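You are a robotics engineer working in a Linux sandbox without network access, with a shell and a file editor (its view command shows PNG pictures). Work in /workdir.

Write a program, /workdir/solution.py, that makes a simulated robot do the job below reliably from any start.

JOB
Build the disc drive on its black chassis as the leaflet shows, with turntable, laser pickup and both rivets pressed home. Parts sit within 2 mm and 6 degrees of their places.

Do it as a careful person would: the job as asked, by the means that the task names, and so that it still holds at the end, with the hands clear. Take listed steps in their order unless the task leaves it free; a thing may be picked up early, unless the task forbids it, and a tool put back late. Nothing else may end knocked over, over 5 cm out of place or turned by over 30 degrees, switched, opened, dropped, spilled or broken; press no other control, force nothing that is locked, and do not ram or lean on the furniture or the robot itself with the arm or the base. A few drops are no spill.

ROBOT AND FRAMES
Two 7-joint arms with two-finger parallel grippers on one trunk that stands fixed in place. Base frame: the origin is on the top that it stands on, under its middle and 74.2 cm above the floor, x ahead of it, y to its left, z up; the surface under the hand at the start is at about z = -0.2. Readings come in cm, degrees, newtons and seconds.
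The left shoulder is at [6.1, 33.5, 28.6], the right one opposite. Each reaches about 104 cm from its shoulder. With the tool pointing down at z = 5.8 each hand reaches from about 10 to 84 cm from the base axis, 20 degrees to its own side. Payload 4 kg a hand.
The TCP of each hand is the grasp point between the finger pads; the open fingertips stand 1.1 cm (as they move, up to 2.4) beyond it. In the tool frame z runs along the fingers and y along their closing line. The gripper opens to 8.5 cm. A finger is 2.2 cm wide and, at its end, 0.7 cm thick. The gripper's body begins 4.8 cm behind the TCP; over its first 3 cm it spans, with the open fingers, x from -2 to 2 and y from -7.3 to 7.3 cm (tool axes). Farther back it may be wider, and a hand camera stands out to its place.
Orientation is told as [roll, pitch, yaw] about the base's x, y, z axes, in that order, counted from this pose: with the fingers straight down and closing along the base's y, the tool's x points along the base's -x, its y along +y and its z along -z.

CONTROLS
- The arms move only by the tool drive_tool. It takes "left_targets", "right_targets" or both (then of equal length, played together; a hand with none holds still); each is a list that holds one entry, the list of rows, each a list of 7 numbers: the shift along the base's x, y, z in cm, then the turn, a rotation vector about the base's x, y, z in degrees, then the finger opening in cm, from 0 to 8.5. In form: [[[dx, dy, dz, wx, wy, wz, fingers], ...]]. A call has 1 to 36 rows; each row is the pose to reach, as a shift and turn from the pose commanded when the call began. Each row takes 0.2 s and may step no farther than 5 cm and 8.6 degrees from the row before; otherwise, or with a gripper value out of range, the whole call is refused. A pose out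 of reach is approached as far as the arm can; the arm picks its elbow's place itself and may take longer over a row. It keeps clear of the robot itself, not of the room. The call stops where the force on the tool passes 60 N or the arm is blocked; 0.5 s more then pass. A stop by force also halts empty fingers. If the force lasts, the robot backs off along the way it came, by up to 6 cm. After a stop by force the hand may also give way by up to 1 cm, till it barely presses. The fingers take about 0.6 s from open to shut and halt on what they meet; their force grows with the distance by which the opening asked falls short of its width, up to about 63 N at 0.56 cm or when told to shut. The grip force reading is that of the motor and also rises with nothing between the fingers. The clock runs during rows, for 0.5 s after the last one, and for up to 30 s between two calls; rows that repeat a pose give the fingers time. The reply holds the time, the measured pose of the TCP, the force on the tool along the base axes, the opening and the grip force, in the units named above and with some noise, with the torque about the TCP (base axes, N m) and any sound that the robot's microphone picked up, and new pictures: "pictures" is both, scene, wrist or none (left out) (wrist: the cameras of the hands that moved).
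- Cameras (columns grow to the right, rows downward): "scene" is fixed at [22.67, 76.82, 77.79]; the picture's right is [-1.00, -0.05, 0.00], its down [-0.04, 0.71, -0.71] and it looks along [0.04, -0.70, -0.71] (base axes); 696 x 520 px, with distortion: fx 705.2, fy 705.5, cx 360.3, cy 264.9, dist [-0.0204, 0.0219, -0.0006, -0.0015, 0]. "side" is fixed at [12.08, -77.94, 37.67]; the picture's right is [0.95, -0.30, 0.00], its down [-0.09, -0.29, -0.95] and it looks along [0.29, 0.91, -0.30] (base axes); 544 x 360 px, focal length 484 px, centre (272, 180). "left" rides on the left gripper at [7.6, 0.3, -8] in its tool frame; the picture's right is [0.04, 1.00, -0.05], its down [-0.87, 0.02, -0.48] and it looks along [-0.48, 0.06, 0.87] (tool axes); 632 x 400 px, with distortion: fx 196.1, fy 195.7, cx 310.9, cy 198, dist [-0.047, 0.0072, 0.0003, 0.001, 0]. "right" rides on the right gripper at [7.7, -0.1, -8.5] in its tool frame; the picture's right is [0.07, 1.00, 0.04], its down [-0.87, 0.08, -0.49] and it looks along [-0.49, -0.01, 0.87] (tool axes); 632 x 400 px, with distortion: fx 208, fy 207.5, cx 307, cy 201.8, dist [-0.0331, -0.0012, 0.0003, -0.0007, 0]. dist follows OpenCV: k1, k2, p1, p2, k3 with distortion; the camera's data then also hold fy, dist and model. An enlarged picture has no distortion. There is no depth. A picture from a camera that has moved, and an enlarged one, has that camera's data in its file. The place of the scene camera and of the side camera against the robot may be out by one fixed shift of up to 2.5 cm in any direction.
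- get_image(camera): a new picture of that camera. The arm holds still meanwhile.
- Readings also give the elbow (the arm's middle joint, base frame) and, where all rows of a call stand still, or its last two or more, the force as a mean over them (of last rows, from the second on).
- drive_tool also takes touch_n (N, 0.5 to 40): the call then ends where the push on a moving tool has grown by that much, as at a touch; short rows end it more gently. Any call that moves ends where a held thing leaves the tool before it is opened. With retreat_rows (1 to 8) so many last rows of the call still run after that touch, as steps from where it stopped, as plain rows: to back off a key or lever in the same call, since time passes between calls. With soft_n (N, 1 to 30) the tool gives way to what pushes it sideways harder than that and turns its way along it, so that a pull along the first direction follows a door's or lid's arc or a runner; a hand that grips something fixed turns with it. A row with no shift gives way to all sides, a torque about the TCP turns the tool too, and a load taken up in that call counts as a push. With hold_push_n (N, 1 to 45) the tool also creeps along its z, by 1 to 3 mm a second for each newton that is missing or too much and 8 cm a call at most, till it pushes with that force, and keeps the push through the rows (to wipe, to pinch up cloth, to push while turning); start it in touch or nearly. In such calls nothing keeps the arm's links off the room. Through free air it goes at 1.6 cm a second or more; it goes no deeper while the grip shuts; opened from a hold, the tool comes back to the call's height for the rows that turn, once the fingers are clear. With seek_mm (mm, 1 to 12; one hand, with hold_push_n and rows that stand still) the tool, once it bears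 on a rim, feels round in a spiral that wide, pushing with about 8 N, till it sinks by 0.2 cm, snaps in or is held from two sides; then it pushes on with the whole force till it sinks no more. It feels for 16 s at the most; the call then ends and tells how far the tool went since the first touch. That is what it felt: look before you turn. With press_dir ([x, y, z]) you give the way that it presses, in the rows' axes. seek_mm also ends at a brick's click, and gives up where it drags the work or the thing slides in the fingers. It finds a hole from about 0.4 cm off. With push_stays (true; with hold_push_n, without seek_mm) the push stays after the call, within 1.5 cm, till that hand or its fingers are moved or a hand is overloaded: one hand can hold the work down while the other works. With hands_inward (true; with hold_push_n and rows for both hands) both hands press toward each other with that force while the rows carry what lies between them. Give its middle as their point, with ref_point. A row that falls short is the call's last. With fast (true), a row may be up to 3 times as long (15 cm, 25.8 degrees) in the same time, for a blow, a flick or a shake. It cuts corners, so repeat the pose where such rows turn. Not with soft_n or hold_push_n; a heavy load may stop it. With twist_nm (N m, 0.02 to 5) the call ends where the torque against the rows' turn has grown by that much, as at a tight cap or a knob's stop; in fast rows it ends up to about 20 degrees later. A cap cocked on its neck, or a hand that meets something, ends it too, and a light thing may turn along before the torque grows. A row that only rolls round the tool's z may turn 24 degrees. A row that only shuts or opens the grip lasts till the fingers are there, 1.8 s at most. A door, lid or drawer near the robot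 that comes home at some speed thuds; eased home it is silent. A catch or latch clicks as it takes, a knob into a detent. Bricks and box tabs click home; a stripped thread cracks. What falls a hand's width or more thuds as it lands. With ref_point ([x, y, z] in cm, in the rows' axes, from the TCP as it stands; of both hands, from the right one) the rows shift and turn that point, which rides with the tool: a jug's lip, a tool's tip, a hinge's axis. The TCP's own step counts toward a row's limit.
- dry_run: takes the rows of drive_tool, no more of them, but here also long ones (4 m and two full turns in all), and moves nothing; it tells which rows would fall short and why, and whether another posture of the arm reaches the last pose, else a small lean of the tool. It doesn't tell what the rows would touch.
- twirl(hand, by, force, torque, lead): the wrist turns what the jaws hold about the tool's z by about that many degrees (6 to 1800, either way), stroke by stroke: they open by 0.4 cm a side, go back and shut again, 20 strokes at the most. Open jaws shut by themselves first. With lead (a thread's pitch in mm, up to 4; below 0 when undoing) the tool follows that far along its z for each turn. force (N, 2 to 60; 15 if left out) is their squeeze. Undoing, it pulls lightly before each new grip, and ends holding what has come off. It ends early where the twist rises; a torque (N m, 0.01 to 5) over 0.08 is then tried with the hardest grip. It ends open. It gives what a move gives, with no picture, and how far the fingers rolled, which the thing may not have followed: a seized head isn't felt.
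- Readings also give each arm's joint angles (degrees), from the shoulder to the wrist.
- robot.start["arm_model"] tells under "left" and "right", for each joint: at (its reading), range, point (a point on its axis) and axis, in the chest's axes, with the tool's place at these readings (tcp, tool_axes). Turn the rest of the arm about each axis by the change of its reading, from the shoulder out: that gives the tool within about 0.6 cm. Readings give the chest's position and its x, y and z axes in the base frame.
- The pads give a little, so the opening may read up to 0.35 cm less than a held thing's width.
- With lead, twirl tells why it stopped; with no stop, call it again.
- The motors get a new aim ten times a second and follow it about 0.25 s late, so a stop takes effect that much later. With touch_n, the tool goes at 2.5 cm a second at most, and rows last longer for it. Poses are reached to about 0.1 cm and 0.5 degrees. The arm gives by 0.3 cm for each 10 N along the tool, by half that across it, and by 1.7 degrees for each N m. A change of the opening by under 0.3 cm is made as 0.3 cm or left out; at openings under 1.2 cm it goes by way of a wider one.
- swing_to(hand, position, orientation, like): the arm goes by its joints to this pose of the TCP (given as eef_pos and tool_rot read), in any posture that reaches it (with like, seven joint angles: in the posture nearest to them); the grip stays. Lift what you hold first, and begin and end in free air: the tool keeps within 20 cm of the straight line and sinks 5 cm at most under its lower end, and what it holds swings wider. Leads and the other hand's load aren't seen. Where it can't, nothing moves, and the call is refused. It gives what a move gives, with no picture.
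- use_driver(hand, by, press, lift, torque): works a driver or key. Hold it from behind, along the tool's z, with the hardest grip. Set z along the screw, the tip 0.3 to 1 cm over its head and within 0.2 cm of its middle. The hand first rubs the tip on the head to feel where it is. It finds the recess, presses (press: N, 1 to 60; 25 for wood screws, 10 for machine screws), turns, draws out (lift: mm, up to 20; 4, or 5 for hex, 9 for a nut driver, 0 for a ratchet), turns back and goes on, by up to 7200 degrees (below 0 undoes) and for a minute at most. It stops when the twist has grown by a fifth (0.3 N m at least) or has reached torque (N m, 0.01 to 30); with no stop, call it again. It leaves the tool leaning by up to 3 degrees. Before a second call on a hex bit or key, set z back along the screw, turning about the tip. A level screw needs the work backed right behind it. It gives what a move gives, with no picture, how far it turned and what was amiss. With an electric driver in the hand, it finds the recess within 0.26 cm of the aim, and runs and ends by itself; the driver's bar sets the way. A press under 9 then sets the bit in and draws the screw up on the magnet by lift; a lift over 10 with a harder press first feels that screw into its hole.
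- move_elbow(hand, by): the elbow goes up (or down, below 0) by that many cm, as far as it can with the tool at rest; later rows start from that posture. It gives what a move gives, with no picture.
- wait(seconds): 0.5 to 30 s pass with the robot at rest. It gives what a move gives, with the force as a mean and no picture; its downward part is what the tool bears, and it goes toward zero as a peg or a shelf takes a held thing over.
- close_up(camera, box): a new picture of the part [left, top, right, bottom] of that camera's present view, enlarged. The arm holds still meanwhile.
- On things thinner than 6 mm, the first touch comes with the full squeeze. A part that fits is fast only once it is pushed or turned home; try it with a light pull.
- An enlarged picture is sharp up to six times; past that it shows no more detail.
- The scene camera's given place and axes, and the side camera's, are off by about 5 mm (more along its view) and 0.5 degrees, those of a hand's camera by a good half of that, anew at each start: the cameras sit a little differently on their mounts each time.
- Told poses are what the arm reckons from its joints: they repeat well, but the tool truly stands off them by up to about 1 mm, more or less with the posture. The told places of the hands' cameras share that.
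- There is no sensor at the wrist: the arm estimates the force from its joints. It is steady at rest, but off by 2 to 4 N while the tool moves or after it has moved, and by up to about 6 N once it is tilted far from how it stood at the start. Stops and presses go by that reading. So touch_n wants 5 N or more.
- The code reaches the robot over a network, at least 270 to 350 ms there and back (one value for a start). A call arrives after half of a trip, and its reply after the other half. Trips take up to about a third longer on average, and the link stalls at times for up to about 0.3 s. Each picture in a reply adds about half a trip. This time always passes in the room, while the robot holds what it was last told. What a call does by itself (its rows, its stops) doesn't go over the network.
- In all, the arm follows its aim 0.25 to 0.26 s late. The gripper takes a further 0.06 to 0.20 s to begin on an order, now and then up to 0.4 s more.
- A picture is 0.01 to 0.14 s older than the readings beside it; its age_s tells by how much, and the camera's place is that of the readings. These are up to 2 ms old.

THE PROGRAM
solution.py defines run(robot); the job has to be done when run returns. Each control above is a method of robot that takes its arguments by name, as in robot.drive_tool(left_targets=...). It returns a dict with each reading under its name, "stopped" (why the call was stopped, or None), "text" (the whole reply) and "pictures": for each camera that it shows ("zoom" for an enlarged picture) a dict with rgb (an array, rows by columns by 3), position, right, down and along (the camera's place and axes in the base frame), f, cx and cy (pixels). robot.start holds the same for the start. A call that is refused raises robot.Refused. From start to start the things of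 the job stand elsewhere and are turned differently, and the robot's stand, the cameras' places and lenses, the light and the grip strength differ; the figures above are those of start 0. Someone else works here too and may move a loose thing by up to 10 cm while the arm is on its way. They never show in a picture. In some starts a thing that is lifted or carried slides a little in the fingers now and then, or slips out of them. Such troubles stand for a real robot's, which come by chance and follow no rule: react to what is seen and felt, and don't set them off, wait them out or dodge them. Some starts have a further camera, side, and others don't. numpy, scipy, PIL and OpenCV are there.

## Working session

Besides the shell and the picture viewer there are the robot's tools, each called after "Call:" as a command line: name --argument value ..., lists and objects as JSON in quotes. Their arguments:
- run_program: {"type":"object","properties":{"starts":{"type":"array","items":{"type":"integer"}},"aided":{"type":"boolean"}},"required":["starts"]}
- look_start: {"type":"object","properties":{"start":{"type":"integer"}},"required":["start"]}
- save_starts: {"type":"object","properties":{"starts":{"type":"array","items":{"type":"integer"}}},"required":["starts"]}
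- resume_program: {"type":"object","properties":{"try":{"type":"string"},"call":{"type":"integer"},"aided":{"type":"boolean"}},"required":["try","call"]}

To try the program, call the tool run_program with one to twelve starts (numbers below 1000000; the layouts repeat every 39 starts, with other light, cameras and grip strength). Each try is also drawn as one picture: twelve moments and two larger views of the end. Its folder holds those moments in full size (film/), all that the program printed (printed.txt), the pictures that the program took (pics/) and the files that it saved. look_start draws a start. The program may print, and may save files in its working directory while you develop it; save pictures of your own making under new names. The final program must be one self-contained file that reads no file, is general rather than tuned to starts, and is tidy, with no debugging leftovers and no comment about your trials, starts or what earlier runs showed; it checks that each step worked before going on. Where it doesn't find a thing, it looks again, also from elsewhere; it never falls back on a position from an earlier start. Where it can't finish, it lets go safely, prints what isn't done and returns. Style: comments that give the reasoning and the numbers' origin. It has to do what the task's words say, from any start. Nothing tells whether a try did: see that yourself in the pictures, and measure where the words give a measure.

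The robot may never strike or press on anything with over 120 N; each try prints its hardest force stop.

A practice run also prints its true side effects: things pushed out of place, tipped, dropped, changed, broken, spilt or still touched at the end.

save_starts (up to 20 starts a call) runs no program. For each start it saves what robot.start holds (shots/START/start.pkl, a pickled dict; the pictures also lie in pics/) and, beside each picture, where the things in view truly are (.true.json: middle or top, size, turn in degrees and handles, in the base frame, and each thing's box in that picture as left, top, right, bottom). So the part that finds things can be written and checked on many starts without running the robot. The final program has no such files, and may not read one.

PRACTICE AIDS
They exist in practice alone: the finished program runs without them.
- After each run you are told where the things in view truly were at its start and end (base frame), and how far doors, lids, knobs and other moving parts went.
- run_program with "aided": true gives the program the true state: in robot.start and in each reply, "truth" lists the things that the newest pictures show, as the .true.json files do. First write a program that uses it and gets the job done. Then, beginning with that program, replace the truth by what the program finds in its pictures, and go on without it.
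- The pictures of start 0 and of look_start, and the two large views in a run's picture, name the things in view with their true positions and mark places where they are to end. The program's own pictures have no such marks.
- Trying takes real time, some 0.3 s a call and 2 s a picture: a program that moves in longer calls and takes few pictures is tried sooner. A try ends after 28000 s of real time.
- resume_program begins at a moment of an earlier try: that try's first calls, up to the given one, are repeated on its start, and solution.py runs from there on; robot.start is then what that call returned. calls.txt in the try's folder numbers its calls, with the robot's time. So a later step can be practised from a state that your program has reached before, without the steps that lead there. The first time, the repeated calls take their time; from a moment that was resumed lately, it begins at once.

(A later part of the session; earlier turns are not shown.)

```bash
cd /workdir && cat dev/src/50*.py dev/src/60*.py
```

```text
# ------------------------------------------------------------------------------------------------
# Getting about
# ------------------------------------------------------------------------------------------------

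class Room:
    """What stands round the hands, and the moves that keep clear of it. One arm works at a time."""

    def __init__(self, robot):
        self.arms = Arm(robot, 'right'), Arm(robot, 'left')
        self.arm = self.arms[0]     # the one at work
        stands = Shape(5).turned([(6.5, -1), (6.5, 22)])    # the mast's foot between the arms
        for arm in self.arms:
            x, y = arm.shoulder[:2]
            stands.turned([(5.7, -1), (5.7, 20), (9, 20), (9, 70)], (x, y))     # with the room that the robot keeps free
            stands.box((x - 5.2, x + 5.2), (y - 5.2, y + 5.2), (-1, 1.5))
        self.things = {'stands': Body(stands, np.eye(4))}    # by name; parts by their Part
        self.snags = []             # tool poses that the fingers have failed to get down to
        self.table = HIGH - 14      # till the top has been looked at, the hands stay well above it

    def clearances(self, balls, poses, without=None, far=2.5):
        """For each pose and each ball, how far it stays from everything, up to far."""
        centres = balls[:, :3] @ poses[:, :3, :3].transpose(0, 2, 1) + poses[:, None, :3, 3]
        gaps = centres[..., 2] - self.table - balls[:, 3]
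        for name, body in self.things.items():
            near = norm(centres - body.middle) - balls[:, 3] < body.radius + far
            if name is not without and near.any():
                radii = np.broadcast_to(balls[:, 3], near.shape)[near]
                gaps[near] = np.minimum(gaps[near], body.distance(centres[near], radii + far) - radii)
        return np.minimum(gaps, far)

    def space(self, points, without):
        """How far these points lie from everything but the ground."""
        return np.min([body.distance(points) for name, body in self.things.items() if name not in (without, 'board')], 0)

    def bulk(self, arm):
        """The balls of a hand as it is now, and as it will be once its fingers have moved."""
        return np.r_[hand_balls(arm.width, arm.mount), skin(arm.held) if arm.held else hand_balls(arm.opening, arm.mount)]

    def route(self, arm, start, goal, balls, without=None):
        """The corners of the shortest clear way between two poses, or None. It may rise at the start,
        come down at the end, and go by one pose between them at which the arm is at ease."""
        ends = np.array([start, goal])
        a, b = arm.coordinates(ends)
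        end_gaps, slack = self.clearances(balls, ends, without).min(1), min(arm.slack(ends).min(), 1) - 1

        @functools.cache
        def clear(*leg):
            poses = arm.steps(np.array(leg), 1.2, 4)
            if arm.slack(poses).min() < slack:
                return False
            # The arm cuts corners at speed, so it gets 1.5 cm, except where it leaves or nears an end.
            away = norm(poses[:, None, :3, 3] - ends[:, :3, 3])
            aside = norm(poses[:, None, :2, 3] - ends[:, :2, 3])
            wanted = np.minimum(1.5, (np.minimum(end_gaps - 0.15, 0.4) + 0.25 * aside + 0.02 * away).min(1))
            return (self.clearances(balls, poses, without, far=1.6).min(1) >= wanted).all()

        firsts, lasts = ([end + (0, 0, up, 0, 0, 0) for up in (0, 3, 7, 13, 22)] for end in (a, b))
        vias = [[np.r_[radius, c[1], z, 0, 0, c[5]]] for c in np.linspace(a, b, 5)
                for radius in (38, 47, 56) for z in (16, 26, HIGH)]
        ways = [np.array([a, first, *via, last, b]) for first, via, last in itertools.product(firsts, [[]] + vias, lasts)]
        for corners in sorted(ways, key=lambda way: norm(np.diff(way[:, :3], axis=0)).sum() + 10 * len(way)):
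            if all(clear(tuple(p), tuple(q)) for p, q in zip(corners, corners[1:])):
                return corners
        return None

    def follow(self, arm, corners):
        """Drives along a route. Each corner is held for a row, and the elbow is put right after
        every 70 degrees of turning."""
        poses = []
        for leg in zip(corners, corners[1:]):
            if norm(leg[1] - leg[0]) > 0.02:
                poses += poses[-1:] + list(arm.steps(leg, 4.7, 8.1))
        while poses:
            count = next((i for i, pose in enumerate(poses) if norm(change(arm.pose, pose)[3:]) > 70), len(poses))
            stop = arm.drive(poses[:count])
            if stop:
                raise Trouble('the %s hand stopped on its way: %s' % (arm.side, stop))
            arm.raise_elbow()
            if count == len(poses) or not arm.near(poses[count - 1], 1, 4):
                return
            poses = poses[count - 1:]

    def travel(self, arm, goal):
        if arm is not self.arm:
            self.park()
            self.arm = arm
        for _ in range(3):
            corners = self.route(arm, arm.command, goal, self.bulk(arm))
            if corners is None:
                break
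            self.follow(arm, corners)
            if arm.near(goal, 0.5, 2.5):
                return
        arm.doubt += 0.5
        raise Trouble('the %s hand found no way to its goal' % arm.side)

    def park(self):
        self.travel(self.arm, self.arm.park)
        self.arm.unflip()

    def view_from(self, point, distance, arms=None, toward=None, unlike=(), spin=None):
        """Takes a hand to the handiest free pose from which its camera sees a point.

        The fingers fill the lower half of the picture, so the point is put 15 degrees above its middle.
        toward is the wanted direction of view; without it the tool points down, or else leans a little.
        unlike lists places of the camera to keep away from; spin is the wanted turn of the last joint.
        """
        choices = []
        for arm in arms or self.arms:
            sight = arm.mount[:3, :3] @ SIGHT
            poses = []
            leans = [np.zeros(3)] + [22 * turn(a * Z)[:3, 0] for a in range(0, 360, 90)] * (toward is None)
            for lean, yaw in itertools.product(leans, range(0, 360, 30)):
                pose = turn(lean) @ turn(yaw * Z) @ DOWN
                if toward is not None:
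                    pose = turn(swing(pose[:3, :3] @ sight, toward)) @ pose
                poses.append(moved(pose, point - pose[:3, :3] @ (arm.mount[:3, 3] + distance * sight)))
            poses = np.array(poses)
            arm.opening = WIDEST
            for pose in poses[(arm.slack(poses) > 5) & (self.clearances(self.bulk(arm), poses).min(1) > 1.5)]:
                eye = apply(pose, arm.mount[:3, 3])
                novelty = min([angle(eye - point, other - point) for other in unlike] + [22])
                cost = arm.effort(pose) + 4 * (arm is not self.arm) + 6 * arm.doubt + 0.12 * angle(eye - point, Z) - 0.5 * novelty
                if spin is not None:
                    c = arm.coordinates(pose)
                    cost += 0.1 * abs(c[5] - c[1] - 180 - spin) + 0.3 * norm(c[3:5])
                choices.append((cost, arm, pose))
        for _, arm, pose in sorted(choices, key=lambda choice: choice[0])[:6]:
            if self.route(arm, arm.command, pose, self.bulk(arm)) is not None:
                return self.travel(arm, pose)
        raise Trouble('no hand can get its camera there')

    def in_view(self, point, distance):
        """Whether the camera at work has a good view of a point as it stands."""
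        camera = self.arm.pose @ self.arm.mount
        p = apply(inv(camera), point)
        return (0.75 < norm(p) / distance < 1.2 and angle(camera[:3, 3] - point, Z) < 30
                and (abs(unit(p) - SIGHT)[:2] < (0.42, 0.15)).all())

    def see(self, point, radius, subject=None):
        """A picture from the hand at work that knows which things, but for its subject, block the view."""
        picture = self.arm.look(point, radius)
        picture.blockers += [body for name, body in self.things.items()
                             if name != subject and (name == 'chassis' or name in PARTS)]
        return picture

    def see_part(self, part, body):
        return self.see(body.middle, min(body.radius + 1.5, 6), part)


# ------------------------------------------------------------------------------------------------
# Setting up: the chassis, the cameras' mounts and the leaflet
# ------------------------------------------------------------------------------------------------

def find_chassis(room):
    """Looks over the top ahead of the robot, then to its sides. One picture can't tell size from
    distance, so for now the chassis is taken to lie on a board on a top at z = -0.3."""
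    for y in (-8, 25, -40, 5):
        point = np.array([33, y, BOARD_THICK - 0.3])
        room.view_from(point, 52)
        picture = room.see(point, 26)
        view = picture.facing(point, 40, 3.5, Z)
        _, body = max((slide(view, Body(CHASSIS, shift(point) @ turn(yaw * Z), size), 28)
                       for yaw in range(0, 180, 4) for size in np.arange(0.88, 1.13, 0.03)), key=lambda entry: entry[0])
        found = best_of(locate(picture, body.at(body.pose @ turn(yaw * Z)), 1.5, 7) for yaw in (0, 180))
        if found.match > 0.4 and found.score > 100:
            return found.body.scaled((picture.eye[2] - point[2]) / (picture.eye[2] - found.body.pose[2, 3]), picture.eye)
    raise Trouble('the chassis is nowhere to be seen')


def sight_pads(arm):
    """Where the middle of the shut pads' pale sides is in the camera's own frame."""
    arm.fingers(0)
    for _ in range(3):
        picture = arm.look(apply(arm.pose, np.mean(PLATES.bounds, 0)), 2.4)
        picture.blockers = []
        plates = Body(PLATES, arm.pose)
        normal = arm.pose[:3, 0]
        _, plates = slide(picture.facing(plates.middle, 3.8, 25, normal), plates, 1.5, normal)
        found = fit([picture], plates, (0.5, 0.5, 0.5, 0.3, 0.3, 0.3), 0.15)
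        if found.match > 0.4:
            return apply(inv(picture.camera), found.body.middle)
        arm.straight(moved(arm.pose, turned=-20 * np.sign(arm.joints[6]) * arm.roll_sense * Z))    # other light
    raise Trouble("the %s camera doesn't show the fingers" % arm.side)


def nudged(pose, x):
    return pose @ shift(x[:3]) @ turn(x[3:6])


def calibrate(room, arm, pads):
    """Finds how a camera really sits on its hand; gives the chassis, whose pose and size come with that.

    They are right when views of the chassis from several sides agree and the pads show where they are.
    The black chassis also serves as a grey card for the camera's colour cast.
    """
    chassis, views, greys = room.things['chassis'], [], []
    # Views side by side give the size, turned and leaning ones the mount. The later ones are spares.
    for along, spin, lean in (-5, -50, 0), (5, -50, 0), (0, 60, 0), (0, 60, 0.5), (5, 0, 0), (-5, 0, 0), (0, -90, 0.3):
        if len(views) == 4:
            break
        toward = unit(lean * unit((chassis.middle - arm.shoulder) * (1, 1, 0)) - Z) if lean else None
        try:
            room.view_from(chassis.world((along, 0, 3)), 25, [arm], toward, spin=spin * np.sign(-arm.shoulder[1]))
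        except Trouble:
            continue
        picture = room.see(chassis.middle, 9, 'chassis')
        found = locate(picture, chassis, 1.5, 11)
        if found.match > 0.45:
            views.append((arm.pose, found.body.at(inv(picture.camera) @ found.body.pose)))
            greys.append(unit(picture.colour(picture.project(found.body.world(np.c_[3 * circle(40) + (3, 0), [FLOOR] * 40])))))
    if len(views) < 3:
        raise Trouble("the %s camera doesn't show the chassis clearly" % arm.side)

    def misfit(x):
        mount = nudged(arm.told_mount, x[7:])
        seen = [change(nudged(chassis.pose, x), tool @ mount @ body.scaled(x[6] / body.size, 0).pose) for tool, body in views]
        return np.r_[np.ravel(np.divide(seen, (0.03, 0.03, 0.03, 0.1, 0.1, 0.06))),      # how far views scatter
                     (apply(mount, pads) - np.mean(PLATES.bounds, 0)) / 0.012,
                     turn_of(nudged(chassis.pose, x) @ turn(-heading(chassis.pose[:3, 0]) * Z))[:2] / 0.1,    # it lies level
                     x[7:] / 0.35]                                                       # a mount's told error

    x = least_squares(misfit, np.r_[np.zeros(6), chassis.size, np.zeros(6)], loss='soft_l1', f_scale=2).x
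    dbg('calibration', misfit(x), x[7:])
    arm.mount = nudged(arm.told_mount, x[7:])
    arm.doubt = max(np.sqrt(np.mean(misfit(x) ** 2)) - 1, 0)
    arm.gains = np.mean(greys, 0).max() / np.mean(greys, 0)
    return Body(CHASSIS, nudged(chassis.pose, x), x[6])


def lay_out(room, chassis):
    """Notes the chassis, and what goes with it: the board under it and the top under that."""
    pose = moved(chassis.pose, turned=swing(chassis.axis, Z))
    room.things.update(chassis=chassis.at(pose), board=Body(BOARD, pose, chassis.size),
                       block=Body(BLOCK, pose, chassis.size), outskirts=Body(OUTSKIRTS, pose))
    room.table = pose[2, 3] - BOARD_THICK * chassis.size


def behind_board(room):
    """The pose of a leaflet that leans back right behind the middle of the board."""
    board = room.things['board']
    return board.pose @ shift((0, BOARD.bounds[1][1] + 2, room.table - board.pose[2, 3])) @ turn(LEAFLET_LEAN * X)


def find_leaflet(room):
    """The leaflet topples at a touch. Unless it is found, the whole strip behind the board stays barred."""
    guess = Body(LEAFLET, behind_board(room))
    for distance, steepness in (45, 0.6), (38, 1.2), (48, 2):
        try:
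            room.view_from(guess.middle, distance, toward=-unit(guess.axis + steepness * Z))
        except Trouble:
            continue
        picture = room.see(guess.middle, 28)
        view = picture.facing(guess.middle, 42, 3.5, guess.axis)
        _, body = max((slide(view, Body(LEAFLET, moved(guess.pose, turned=yaw * Z), size), 18, guess.axis)
                       for yaw in range(-6, 7, 2) for size in np.arange(0.88, 1.13, 0.015)), key=lambda entry: entry[0])
        found = fit([picture], body, (2, 2, 2, 0.3, 0.3, 2), 0.6)
        if found.rim > 0.45 and found.score > 30:
            body = found.body.scaled((picture.eye[2] - room.table) / (picture.eye[2] - found.body.pose[2, 3]), picture.eye)
            room.things['leaflet'] = Body(LEAFLET_BULK, body.pose, body.size)
            return


def set_up(room):
    pads = {}
    for arm in reversed(room.arms):
        arm.limber_up()
        pads[arm] = sight_pads(arm)
        arm.opening = WIDEST
    room.arm = room.arms[1]
    room.park()
    room.arm = room.arms[0]
    lay_out(room, find_chassis(room))
    room.things['leaflet'] = Body(LEAFLET_STRIP, behind_board(room))
    seen = {}
    for arm in sorted(room.arms, key=lambda arm: arm is not room.arm):
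        seen[arm] = calibrate(room, arm, pads[arm])
        lay_out(room, seen[min(seen, key=lambda arm: arm.doubt)])
    find_leaflet(room)
```

```bash
cd /workdir && cat dev/src/30*.py dev/src/70*.py
```

```text
# ------------------------------------------------------------------------------------------------
# Pictures, and fitting models to them
# ------------------------------------------------------------------------------------------------

FINE = 30       # pixels to the cm beyond which faint edges drown in the grain
COARSE = 7.5    # pixels to the cm at which a gear's teeth, 0.27 apart, merge into a round edge


class Picture:
    """A picture without distortion, with the camera's pose and the things that may block its view."""

    def __init__(self, rgb, camera, f, centre, blockers=(), valid=1):
        self.rgb, self.camera, self.f, self.centre = rgb, camera, f, np.array(centre, float)
        self.blockers = list(blockers)
        self.valid = np.pad(np.ones(np.subtract(rgb.shape[:2], 4), np.uint8), 2) * valid

    @property
    def eye(self):
        return self.camera[:3, 3]

    def project(self, points):
        p = (points - self.eye) @ self.camera[:3, :3]
        return self.f * p[..., :2] / np.maximum(p[..., 2:], 0.1) + self.centre

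    def rays(self, pixels):
        p = (np.asarray(pixels, float) - self.centre) / self.f
        return p @ self.camera[:3, :2].T + self.camera[:3, 2]

    def on_plane(self, pixels, point, normal=Z):
        rays = self.rays(pixels)
        return self.eye + rays * np.asarray((point - self.eye) @ normal / (rays @ normal))[..., None]

    def pixels_per_cm(self, point):
        return self.f / max((point - self.eye) @ self.camera[:3, 2], 1.0)

    def contains(self, pixels):
        column, row = np.clip(np.rint(pixels).astype(int), 0, np.array(self.valid.shape[::-1]) - 1).T
        return self.valid[row, column] > 0

    def colour(self, pixels):
        """The median colour of these pixels."""
        column, row = np.clip(np.rint(pixels).astype(int), 0, np.array(self.valid.shape[::-1]) - 1).T
        return np.median(self.rgb[row, column], 0)

    def facing(self, point, radius, per_cm, normal=None):
        """The surroundings of a point at per_cm pixels to the cm, as if the camera had been turned to
        look squarely at a plane with this normal, or else straight at the point."""
        normal = unit(self.eye - point) if normal is None else normal
        camera = moved(self.camera, turned=swing(self.camera[:3, 2], -normal))
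        p, half = apply(inv(camera), point), int(radius * per_cm)
        f, centre = per_cm * p[2], half - per_cm * p[:2]
        warp = lens_matrix(f, centre) @ (inv(camera) @ self.camera)[:3, :3] @ inv(lens_matrix(self.f, self.centre))
        # Warping at a multiple of the size and averaging down keeps fine patterns from turning into noise.
        k = int(np.ceil(self.pixels_per_cm(point) / per_cm - 0.2)) or 1
        size = np.array([2 * half + 1] * 2)
        rgb = cv2.warpPerspective(self.rgb, lens_matrix(k, [(k - 1) / 2] * 2) @ warp, k * size,
                                  flags=cv2.INTER_CUBIC, borderMode=cv2.BORDER_REPLICATE)
        valid = cv2.warpPerspective(self.valid, warp, size, flags=cv2.INTER_NEAREST)
        return Picture(cv2.resize(rgb, size, interpolation=cv2.INTER_AREA), camera, f, centre, self.blockers, valid)

    def tensor(self):
        """For each pixel the squared colour gradient, and its direction as a doubled angle.

        The doubled angle makes dark-to-light and light-to-dark edges alike: with glare a grey part
        can be either against its ground. The unit is the weakest gradient that counts as an edge.
        """
        image = cv2.GaussianBlur(16 * np.sqrt(self.rgb.astype(np.float32) + 10), (0, 0), 0.8)
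        gx = cv2.Scharr(image, cv2.CV_32F, 1, 0, scale=1 / 32)
        gy = cv2.Scharr(image, cv2.CV_32F, 0, 1, scale=1 / 32)
        xx, yy, xy = (np.einsum('ijk,ijk->ij', a, b) * self.valid for a, b in ((gx, gx), (gy, gy), (gx, gy)))
        grain = np.percentile((xx + yy)[self.valid > 0][::7], 30) if self.valid.any() else 0
        return np.dstack([xx + yy, xx - yy, 2 * xy]) / np.float32(2.0 + 5 * min(grain, 4.0))

    def overlap(self, a, b):
        """Whether the balls round two bodies overlap in the picture."""
        sights = a.middle - self.eye, b.middle - self.eye
        return norm(unit(sights[0]) - unit(sights[1])) < a.radius / norm(sights[0]) + b.radius / norm(sights[1])

    def inset(self, body, pixels):
        """How many pixels deep these pixels lie inside the body's silhouette, drawn 160 steps wide."""
        pieces = [self.project(body.world(corners)) for corners in body.shape.pieces]
        low = np.concatenate(pieces).min(0)
        k = 160 / (np.concatenate(pieces) - low).max()
        mask = np.zeros((166, 166), np.uint8)
        for corners in pieces:
            cv2.fillConvexPoly(mask, cv2.convexHull(np.rint((corners - low) * k + 3).astype(np.int32)), 1)
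        column, row = np.clip(np.rint((pixels - low) * k + 3), 0, 165).astype(int).T
        return (cv2.distanceTransform(mask, cv2.DIST_L2, 3)[row, column] - 2.5) / k

    def outline(self, body):
        """The body's edges as this picture should show them: points, their pixels and normals, and
        which of them lie on the silhouette. Edges too close together to be told apart count once."""
        eye = body.local(self.eye)
        points, tangents = body.shape.edges(eye)
        per_cm = self.pixels_per_cm(body.middle)
        if body.shape.toothed and per_cm > 1.3 * COARSE:    # only the hub has smooth edges
            hub = norm(points[:, :2]) < body.shape.cones[-1, 2] + 0.01
            points, tangents = points[hub], tangents[hub]
        world = body.world(points)
        pixels = self.project(world)
        inset = self.inset(body, pixels)
        keep = np.flatnonzero(self.contains(pixels) & ((inset <= 0) | (inset > 2)))
        keep = keep[~body.shape.hides(points[keep], eye)]
        for other in self.blockers:
            if self.overlap(body, other):
                keep = keep[~other.hides(world[keep], self.eye, grow=-0.08)]
        keep = keep[np.argsort(inset[keep])]
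        cells = pixels[keep] // max(body.shape.spacing * per_cm, 1.5)
        keep = keep[np.unique(cells @ (1, 9999), return_index=True)[1]]
        along = unit(self.project(world[keep] + 0.01 * tangents[keep] @ body.pose[:3, :3].T) - pixels[keep])
        return world[keep], pixels[keep], np.c_[-along[:, 1], along[:, 0]], inset[keep] <= 0

    def edges_across(self, pixels, normals, reach):
        """Edges met along each normal: their offsets in pixels and their strengths from 0 to 1."""
        steps = np.arange(-reach - 1, reach + 2, dtype=np.float32)
        where = (pixels[:, None] + steps[:, None] * normals[:, None]).astype(np.float32)
        t = cv2.remap(self.tensor, where, None, cv2.INTER_CUBIC)
        cos2, sin2 = doubled(normals).T
        aligned = t[..., 1] * cos2[:, None] + t[..., 2] * sin2[:, None]
        slope = np.sqrt(np.maximum(t[..., 0] + aligned, 0))
        a, b, c = slope[:, :-2], slope[:, 1:-1], slope[:, 2:]
        strength = np.clip(aligned / (abs(t[..., 0]) + 1), 0, 1)[:, 1:-1] ** 2 * ((b > a) & (b >= c))
        return steps[1:-1] + np.clip((c - a) / (2 * np.maximum(2 * b - a - c, 1e-6)), -0.5, 0.5), strength


def lens_matrix(f, centre):
    return np.array([[f, 0, centre[0]], [0, f, centre[1]], [0, 0, 1.0]])


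def doubled(normals):
    return np.c_[normals[:, 0] ** 2 - normals[:, 1] ** 2, 2 * normals[:, 0] * normals[:, 1]]


def stakes(outer):
    """What an edge point loses if it isn't seen; it wins 1 if it is. Inner edges often don't show."""
    return np.where(outer, 1.2, 0.3)


def slide(picture, body, reach, normal=Z):
    """Slides a body by up to reach in a plane, to where its edges score best: (score, body)."""
    _, pixels, normals, outer = picture.outline(body)
    if len(pixels) < 12:
        return -np.inf, body
    r = int(reach * picture.pixels_per_cm(body.middle)) + 1
    pixels = np.rint(pixels).astype(int)
    low, high = pixels.min(0), pixels.max(0) + 1
    template = np.zeros((*(high - low)[::-1], 2), np.float32)
    template[pixels[:, 1] - low[1], pixels[:, 0] - low[0]] = doubled(normals) * (1 + stakes(outer))[:, None]
    t = cv2.copyMakeBorder(picture.tensor, r, r, r, r, cv2.BORDER_CONSTANT)[low[1]:high[1] + 2 * r, low[0]:high[0] + 2 * r]
    _, best, _, where = cv2.minMaxLoc(cv2.matchTemplate(t[..., 1:] / (t[..., :1] + 4), template, cv2.TM_CCORR))
    middle = body.middle
    to = picture.on_plane(picture.project(middle) + where - r, middle, normal)
    # A rough pose misses many edges by a pixel or two, so it stakes only half.
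    return best - stakes(outer).sum() / 2, body.at(moved(body.pose, to - middle))


class Fit:
    """A body laid over pictures. match is the share of its edges that they show, rim the share of its
    silhouette; score also grows with how much of the pictures it explains."""

    def __init__(self, body, shown=np.zeros(0), outer=np.zeros(0, bool)):
        self.body = body
        self.match = shown.sum() / max(len(shown), 1)
        self.rim = shown[outer].sum() / max(outer.sum(), 1)
        self.score = (shown - (1 - shown) * stakes(outer)).sum()


def fit(pictures, body, freedom, reach=0.25, expected=None, axes=np.eye(3)):
    """Refines a body's pose till its edges lie on those of the pictures.

    freedom gives the standard deviations of the shift and turn from the expected pose, along axes.
    Each edge point looks for its edge within a distance that shrinks from reach to about a pixel.
    """
    expected = body.pose if expected is None else expected
    root = np.kron(np.eye(2), axes) / np.asarray(freedom, float)
    prior = root @ root.T
    if body.shape.toothed:
        pictures = pictures + [picture.facing(body.middle, body.radius + 2, COARSE) for picture in pictures]
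    for reaches in ((reach, 0.7 * reach, 0.5 * reach), (0.35 * reach, 0.25 * reach, 0.18 * reach), (0.12 * reach, 0, 0)):
        views, outers = [], []
        for picture in pictures:
            world, pixels, normals, outer = picture.outline(body)
            if len(world) < 12:
                continue
            outers.append(outer)
            per_cm = picture.pixels_per_cm(body.middle)
            # How far each edge point moves along its normal, in pixels, per cm and per degree.
            depth = (world - picture.eye) @ picture.camera[:3, 2]
            lean = ((pixels - picture.centre) * normals).sum(1)
            slope = np.c_[picture.f * normals, -lean] @ picture.camera[:3, :3].T / depth[:, None]
            jacobian = np.c_[slope, np.radians(np.cross(world - body.pose[:3, 3], slope))]
            views.append((per_cm, jacobian, *picture.edges_across(pixels, normals, int(2 * reaches[0] * per_cm) + 3)))
        if not views:
            return Fit(body)
        step, drift = np.zeros(6), change(expected, body.pose)
        for r in reaches:
            information, pull, shown = np.zeros((6, 6)), np.zeros(6), []
            for per_cm, jacobian, offsets, strength in views:
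                width = max(r * per_cm, 0.015 * per_cm, 1.0)
                weights = strength * np.exp(-0.5 * ((offsets - (jacobian @ step)[:, None]) / width) ** 2)
                best = (np.arange(len(weights)), weights.argmax(1))
                shown.append(weights[best])
                # Neighbouring points share their errors, so a picture counts as 40 readings at most.
                w = weights[best] * min(1.0, 40 / len(weights)) / (0.5 * width) ** 2
                information += (jacobian.T * w) @ jacobian
                pull += (jacobian.T * w) @ offsets[best]
            step = np.linalg.solve(information + prior, pull - prior @ drift)
        body = body.at(moved(body.pose, step[:3], step[3:]))
    return Fit(body, np.concatenate(shown), np.concatenate(outers))


def passes_for(rgb, colour):
    hue, saturation, _ = colorsys.rgb_to_hsv(*rgb)
    middle, stray, palest, deepest = COLOURS[colour]
    return abs(wrap(360 * hue - middle)) <= stray and palest <= saturation <= deepest


def spots(picture, radius):
    """Patches of about this radius (in pixels) that differ from what lies round them.

    The contrast is the second weakest of twelve directions, so edges and cables don't count, while
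    a rivet's head does in spite of its shank.
    """
    image = cv2.GaussianBlur(np.sqrt(picture.rgb.astype(np.float32) + 10), (0, 0), radius / 3)
    steps = np.array([image - cv2.warpAffine(image, np.c_[np.eye(2), way], image.shape[1::-1],
                                             borderMode=cv2.BORDER_REPLICATE) for way in 1.7 * radius * circle(12)])
    contrast = np.sort((steps * unit(steps.mean(0))).sum(3), 0)[1]
    peaks = (contrast > 1.0) & (contrast == cv2.dilate(contrast, np.ones((2 * int(radius) + 1,) * 2, np.uint8)))
    return list(np.argwhere(peaks)[:, ::-1])


def attitudes(shape, any_way):
    """Turns that cover the ways a shape may lie, closely enough for fit() to take over.
    Unless any_way is set, a flat part is taken to lie face up, or tilted over an edge at most."""
    if shape.round:
        rings = [(0, 1), (25, 6), (55, 10), (90, 18), (120, 12), (155, 6), (180, 1)]
        rings = rings[:4 if shape.twofold else 7 if any_way or shape is RIVET else 2]
        return [turn(360 * i / n * Z) @ turn(tilt * Y) for tilt, n in rings for i in range(n)]
    small = shape.radius < 3
    faces = [0 * X, 180 * X] + [90 * X, -90 * X, 90 * Y, -90 * Y] * small
    return [turn(yaw * Z) @ turn(face) for face in faces[:None if any_way else 1]
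            for yaw in range(0, 180 if shape.twofold else 360, 15 if small else 5)]


def best_of(fits):
    return max(fits, key=lambda found: found.score)


def refit(picture, expected, freedom, rises, axes=np.eye(3)):
    """The best Fit of a body near its expected pose, looked for at each of these heights above it."""
    rough = [fit([picture], expected.at(moved(expected.pose, rise * Z)), freedom, reach, expected.pose, axes).body
             for rise in rises for reach in (0.2, 0.45)]
    return best_of(fit([picture], body, freedom, 0.12, expected.pose, axes) for body in rough)


def home_in(pictures, body, freedom):
    return fit(pictures, fit(pictures, body, freedom, 0.4).body, freedom, 0.2)


def triangulate(first, second, body, freedom):
    """The Fit to two pictures of a body whose distance the first left in doubt. Told poses are out by
    up to 0.1 cm, so the second camera is shifted till the two lines of sight meet."""
    sight = unit(body.middle - first.eye)
    seen = best_of(home_in([second], body.at(moved(body.pose, farther * sight)), freedom) for farther in (0, -0.9, 0.9)).body
    other = unit(seen.middle - second.eye)
    across = unit(np.cross(sight, other))
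    farther, _, gap = np.linalg.lstsq(np.c_[sight, other, across], seen.middle - body.middle, rcond=0.02)[0]
    second.camera = moved(second.camera, -np.clip(gap, -0.25, 0.25) * across)
    return best_of(fit([first, second], guess.at(moved(guess.pose, body.middle + farther * sight - guess.middle)), freedom, 0.2)
                   for guess in (body, seen, body.levelled()))


def recognise(picture, shape, size, foot, reach, any_way=False):
    """The best Fit of a shape that lies within reach of foot, a point on the ground."""
    span = size * shape.radius
    view = picture.facing(foot, reach + span + 1, np.clip(19 / span, 6, 14), Z)
    tries = []
    for attitude in attitudes(shape, any_way):
        body = Body(shape, attitude, size)
        middle = picture.on_plane(picture.project(foot), foot + (body.middle[2] - body.lowest) * Z)
        tries.append(slide(view, body.at(moved(attitude, middle - body.middle)), reach))
    tries.sort(key=lambda entry: -entry[0])
    freedom = (1, 1, 0.35, 15, 15, 15) if span < 4 else (1, 1, 0.3, 3, 3, 5)
    best = best_of(fit([picture], body, freedom, 0.3) for _, body in tries[:6 if any_way else 3])
    return fit([picture], best.body, freedom, 0.15)


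def locate(picture, guess, reach, per_cm, normal=Z):
    """Fits a body whose turn is about known, but whose place may be off by reach in any direction."""
    view = picture.facing(guess.middle, guess.radius + reach, per_cm, normal)
    sight = unit(picture.eye - guess.middle)
    tries = sorted((slide(view, guess.at(moved(guess.pose, nearer * sight)), reach, normal)
                    for nearer in np.linspace(-reach, reach, 9)), key=lambda entry: -entry[0])
    best = best_of(fit([picture], body, (1, 1, 1, 0.3, 0.3, 1), 2.2 / per_cm) for _, body in tries[:2])
    return fit([picture], best.body, (1, 1, 1, 1, 1, 1), 1.1 / per_cm)


# ------------------------------------------------------------------------------------------------
# Finding the parts
# ------------------------------------------------------------------------------------------------

# Middles of the pictures that cover the board and its surroundings, in the chassis's frame.
TILES = [(-27, 8), (-27, -13), (-9, -13), (-9, 8), (9, 8), (9, -13), (27, -13), (27, 8)]
MORE_TILES = [(x, y) for x in (-36, -18, 0, 18, 36) for y in (12, -3, -20)]


def convincing(found, part, picture):
    """Whether a Fit shows this part: enough of its outline is there, round the right colour.
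    Grey tells little, so a grey part has to show more edges, unless its coloured mark shows."""
    if found.rim < 0.42:
        return False
    body = found.body
    picture = picture.facing(body.middle, 1.5 * body.radius, COARSE if part.shape.toothed else 15)
    _, pixels, _, outer = picture.outline(body)
    if outer.sum() < 8:
        return False
    middle = picture.project(body.middle)
    inside, outside = (picture.colour(middle + k * (pixels[outer] - middle)) for k in (0.75, 1.3))
    marked = part.mark and passes_for(picture.colour(picture.project(body.world(part.mark[1])) + 2 * circle(8)), part.mark[0])
    return (found.score > (12 if part.colour != 'grey' else 25 if marked else 45 * np.sqrt(part.shape.radius))
            and passes_for(inside, part.colour) and (part.colour != 'white' or inside.sum() > 1.1 * outside.sum()))


def stood(body, level, eye):
    """A body slid along the line of sight from eye till it stands on this level."""
    sight = eye - body.middle
    return body.at(moved(body.pose, sight * (level - body.lowest) / sight[2]))


class Survey:
    """Keeps track of where the loose parts lie."""

    def __init__(self, room):
        self.room = room
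        self.loose = list(PARTS)
        self.lost_at = {}
        self.failed_from = []       # where the camera was when an inspection last failed
        self.size = room.things['chassis'].size

    def missing(self):
        return [part for part in self.loose if part not in self.room.things]

    def behind(self, picture, pixel):
        """Where a pixel's ray first meets a known thing, and that thing's name; None for the top."""
        points = picture.on_plane(pixel, np.outer(self.room.table + np.arange(10, -0.01, -0.1), Z))
        hits = [(np.argmax(inside), name) for name, body in self.room.things.items()
                if (inside := body.distance(points, 0.1) < 0.05).any()]
        index, name = min(hits, key=lambda hit: hit[0], default=(-1, None))
        return points[index], name

    def unclaimed(self, part, body, eye):
        """Whether a body that was seen from eye is more than a second sight of a known thing."""
        points = body.middle + 0.7 * (body.world(body.shape.points[::5]) - body.middle)
        beyond = body.middle + 4 * unit(body.middle - eye)
        for name, other in self.room.things.items():
            if name in PARTS and (name.like(part) or name in self.loose) and other.hides(beyond[None], eye):
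                return False
            if name != 'board' and (other.distance(points, 0.1) < 0).mean() > 0.3:
                return False
        return True

    def scan(self, point, radius, thorough=False):
        """Looks for the missing parts within radius of a point. A thorough look allows for parts that have
        fallen, on any face and onto the assembly, and enlarges the likeliest spot for a part that is faint."""
        picture = self.room.see(point, radius + 1.5)
        per_cm = picture.pixels_per_cm(point)
        finds, hints = [], collections.defaultdict(list)

        def look_for(parts, foot, reach, picture=picture):
            for i, part in enumerate(parts):
                if not any(part.like(other) for other in parts[:i]):
                    found = recognise(picture, part.shape, self.size, foot, reach, thorough)
                    body = stood(found.body, foot[2], picture.eye)
                    if convincing(found, part, picture):
                        finds.append((found.score, part, body))
                    elif thorough and found.rim > 0.3 and self.unclaimed(part, body, picture.eye):
                        hints[part].append((found.match, picture.on_plane(picture.project(body.middle), foot)))

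        look_for([part for part in self.missing() if part.shape.radius > 4], point, radius)
        for pixel in spots(picture, 0.6 * per_cm) + spots(picture, 1.5 * per_cm):
            foot, name = self.behind(picture, pixel)
            beside = any(body.hides(foot[None], picture.eye, 0.3) for body in picture.blockers)
            if norm(foot - point) > radius or name in ('leaflet', 'stands', *self.loose) or beside and not thorough:
                continue
            colour = picture.colour(pixel + 0.45 * per_cm * circle(16))
            look_for([part for part in self.missing() if part.shape.radius < 4
                      and (part.colour == 'grey' or passes_for(colour, part.colour))], foot, 1.2)
        for part, places in hints.items():
            foot = max(places, key=lambda place: place[0])[1]
            dbg('hint', part.name, foot)
            look_for([part], foot, 1.2, self.room.see(foot, part.shape.radius + 3))
        # A hub can pass for a small part, so the fit that explains more takes a place first.
        for _, kind, body in sorted(finds, key=lambda find: -find[0]):
            part = next((part for part in self.missing() if part.like(kind)), None)
            if part and self.unclaimed(part, body, picture.eye):
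                self.room.things[part] = body

    def sweep(self, points, radius, thorough=False, wanted=PARTS):
        """Scans round one point after another till none of the wanted parts is missing."""
        for point in points:
            if not set(wanted) & set(self.missing()):
                return
            try:
                if not self.room.in_view(point, 3.2 * radius):
                    self.room.view_from(point, 3.2 * radius)
            except Trouble:
                continue
            self.scan(point, radius, thorough)

    def on_board(self, tiles):
        return [apply(self.room.things['board'].pose, (x, y, 0)) for x, y in tiles]

    def take_stock(self):
        """Finds all loose parts afresh."""
        for part in self.loose:
            self.room.things.pop(part, None)
        way = 1 if self.room.arm.side == 'left' else -1
        self.sweep(self.on_board(TILES[::way]), 14)
        self.sweep(self.on_board(MORE_TILES[::-way]), 12, thorough=True)

    def search(self, part):
        """Finds a part that has fallen or been moved, and its neighbours: first near where it last was,
        then everywhere."""
        if part in self.lost_at:
            foot = np.r_[self.lost_at[part][:2], self.room.things['board'].pose[2, 3]]
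            for radius in 7, 13:
                self.sweep([foot], radius, True, self.lost_at)
            self.sweep(foot + np.c_[6 * circle(4), [0] * 4], 8, True, self.lost_at)
        if part in self.missing():
            self.take_stock()
        if part in self.missing():
            raise Trouble('the %s is nowhere to be seen' % part.name)

    def choose(self, part, point):
        """Of two loose parts that are alike, makes the one nearer to a point this part: it may be in the way."""
        things = self.room.things
        if part in things:
            twin = min((other for other in self.loose if other.like(part) and other in things),
                       key=lambda other: norm(things[other].middle - point))
            things[part], things[twin] = things[twin], things[part]

    def neighbours(self, part, point):
        """The other loose parts within 4 of a point, the nearest first."""
        gaps = {other: body.distance(point[None])[0] for other, body in self.room.things.items() if other in self.loose}
        return sorted((other for other in gaps if other is not part and gaps[other] < 4), key=gaps.get)

    def lose(self, part, point):
        """Forgets where a part is; and those near it, which it or the fingers may have shifted."""
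        for other in [part] + self.neighbours(part, point):
            self.room.things.pop(other, None)
            self.lost_at[other] = point

    def grounded(self, pictures, body, part):
        """Sets a body on the surface that it nearly lies on, and flat if it nearly is, or if nothing
        could prop it up. Pictures tell distance and tilt least well, and this takes that doubt out."""
        room, points = self.room, body.world(body.shape.points)
        board = room.things['board']
        over_board = np.mean(board.distance(points * (1, 1, 0) + room.table * Z) < 0.01)
        level = board.pose[2, 3] if over_board > 0.5 else room.table
        if (abs(room.things['chassis'].local(body.middle)[:2]) < (10.5, 6.5)).all():
            level += self.size * FLOOR
        propped = 0 < over_board < 0.75 or room.space(points, part).min() < 0.2
        flat = angle(body.axis, body.levelled().axis) < (13 / body.radius if propped else 15) and abs(body.lowest - level) < 0.6
        if flat:
            body = body.levelled()
        elif propped:
            level = min(level, room.table, key=lambda level: abs(level - body.lowest))
        if body.lowest > room.table and abs(body.lowest - level) > (0.25 if propped and not flat else 0.7):
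            return body
        tilt = 0.02 if flat else 1
        return fit(pictures, stood(body, level, pictures[0].eye), (0.3, 0.3, 0.002, tilt, tilt, 3), 0.12).body

    def inspect(self, part):
        """Measures how a part lies, from close by and from two sides."""
        room = self.room
        if part in self.missing():
            self.search(part)
        body, pictures = room.things[part], []
        freedom = (0.7, 0.7, 0.7, *[20 / body.radius] * 3)
        while len(pictures) < 2:
            room.view_from(body.middle, 19 + body.radius, unlike=[picture.eye for picture in pictures] or self.failed_from)
            picture = room.see(body.middle, body.radius + 2.5, part)
            if pictures:
                found = triangulate(pictures[0], picture, body, freedom)
            else:
                foot = picture.on_plane(picture.project(body.middle), body.lowest * Z)
                found = best_of([home_in([picture], body, freedom),
                                 recognise(picture, part.shape, self.size, foot, 2, part in self.lost_at)])
            pictures.append(picture)
            dbg('inspect', found.match, found.rim, found.score)
            if not (convincing(found, part, picture) if len(pictures) == 1 else found.match > 0.4):
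                show(picture, found.body)
                self.failed_from = [picture.eye for picture in pictures]
                self.lose(part, body.middle)
                raise Trouble("the %s isn't where it was" % part.name)
            body = found.body
        self.failed_from = []
        room.things[part] = self.grounded(pictures, body, part)
        return room.things[part]
```

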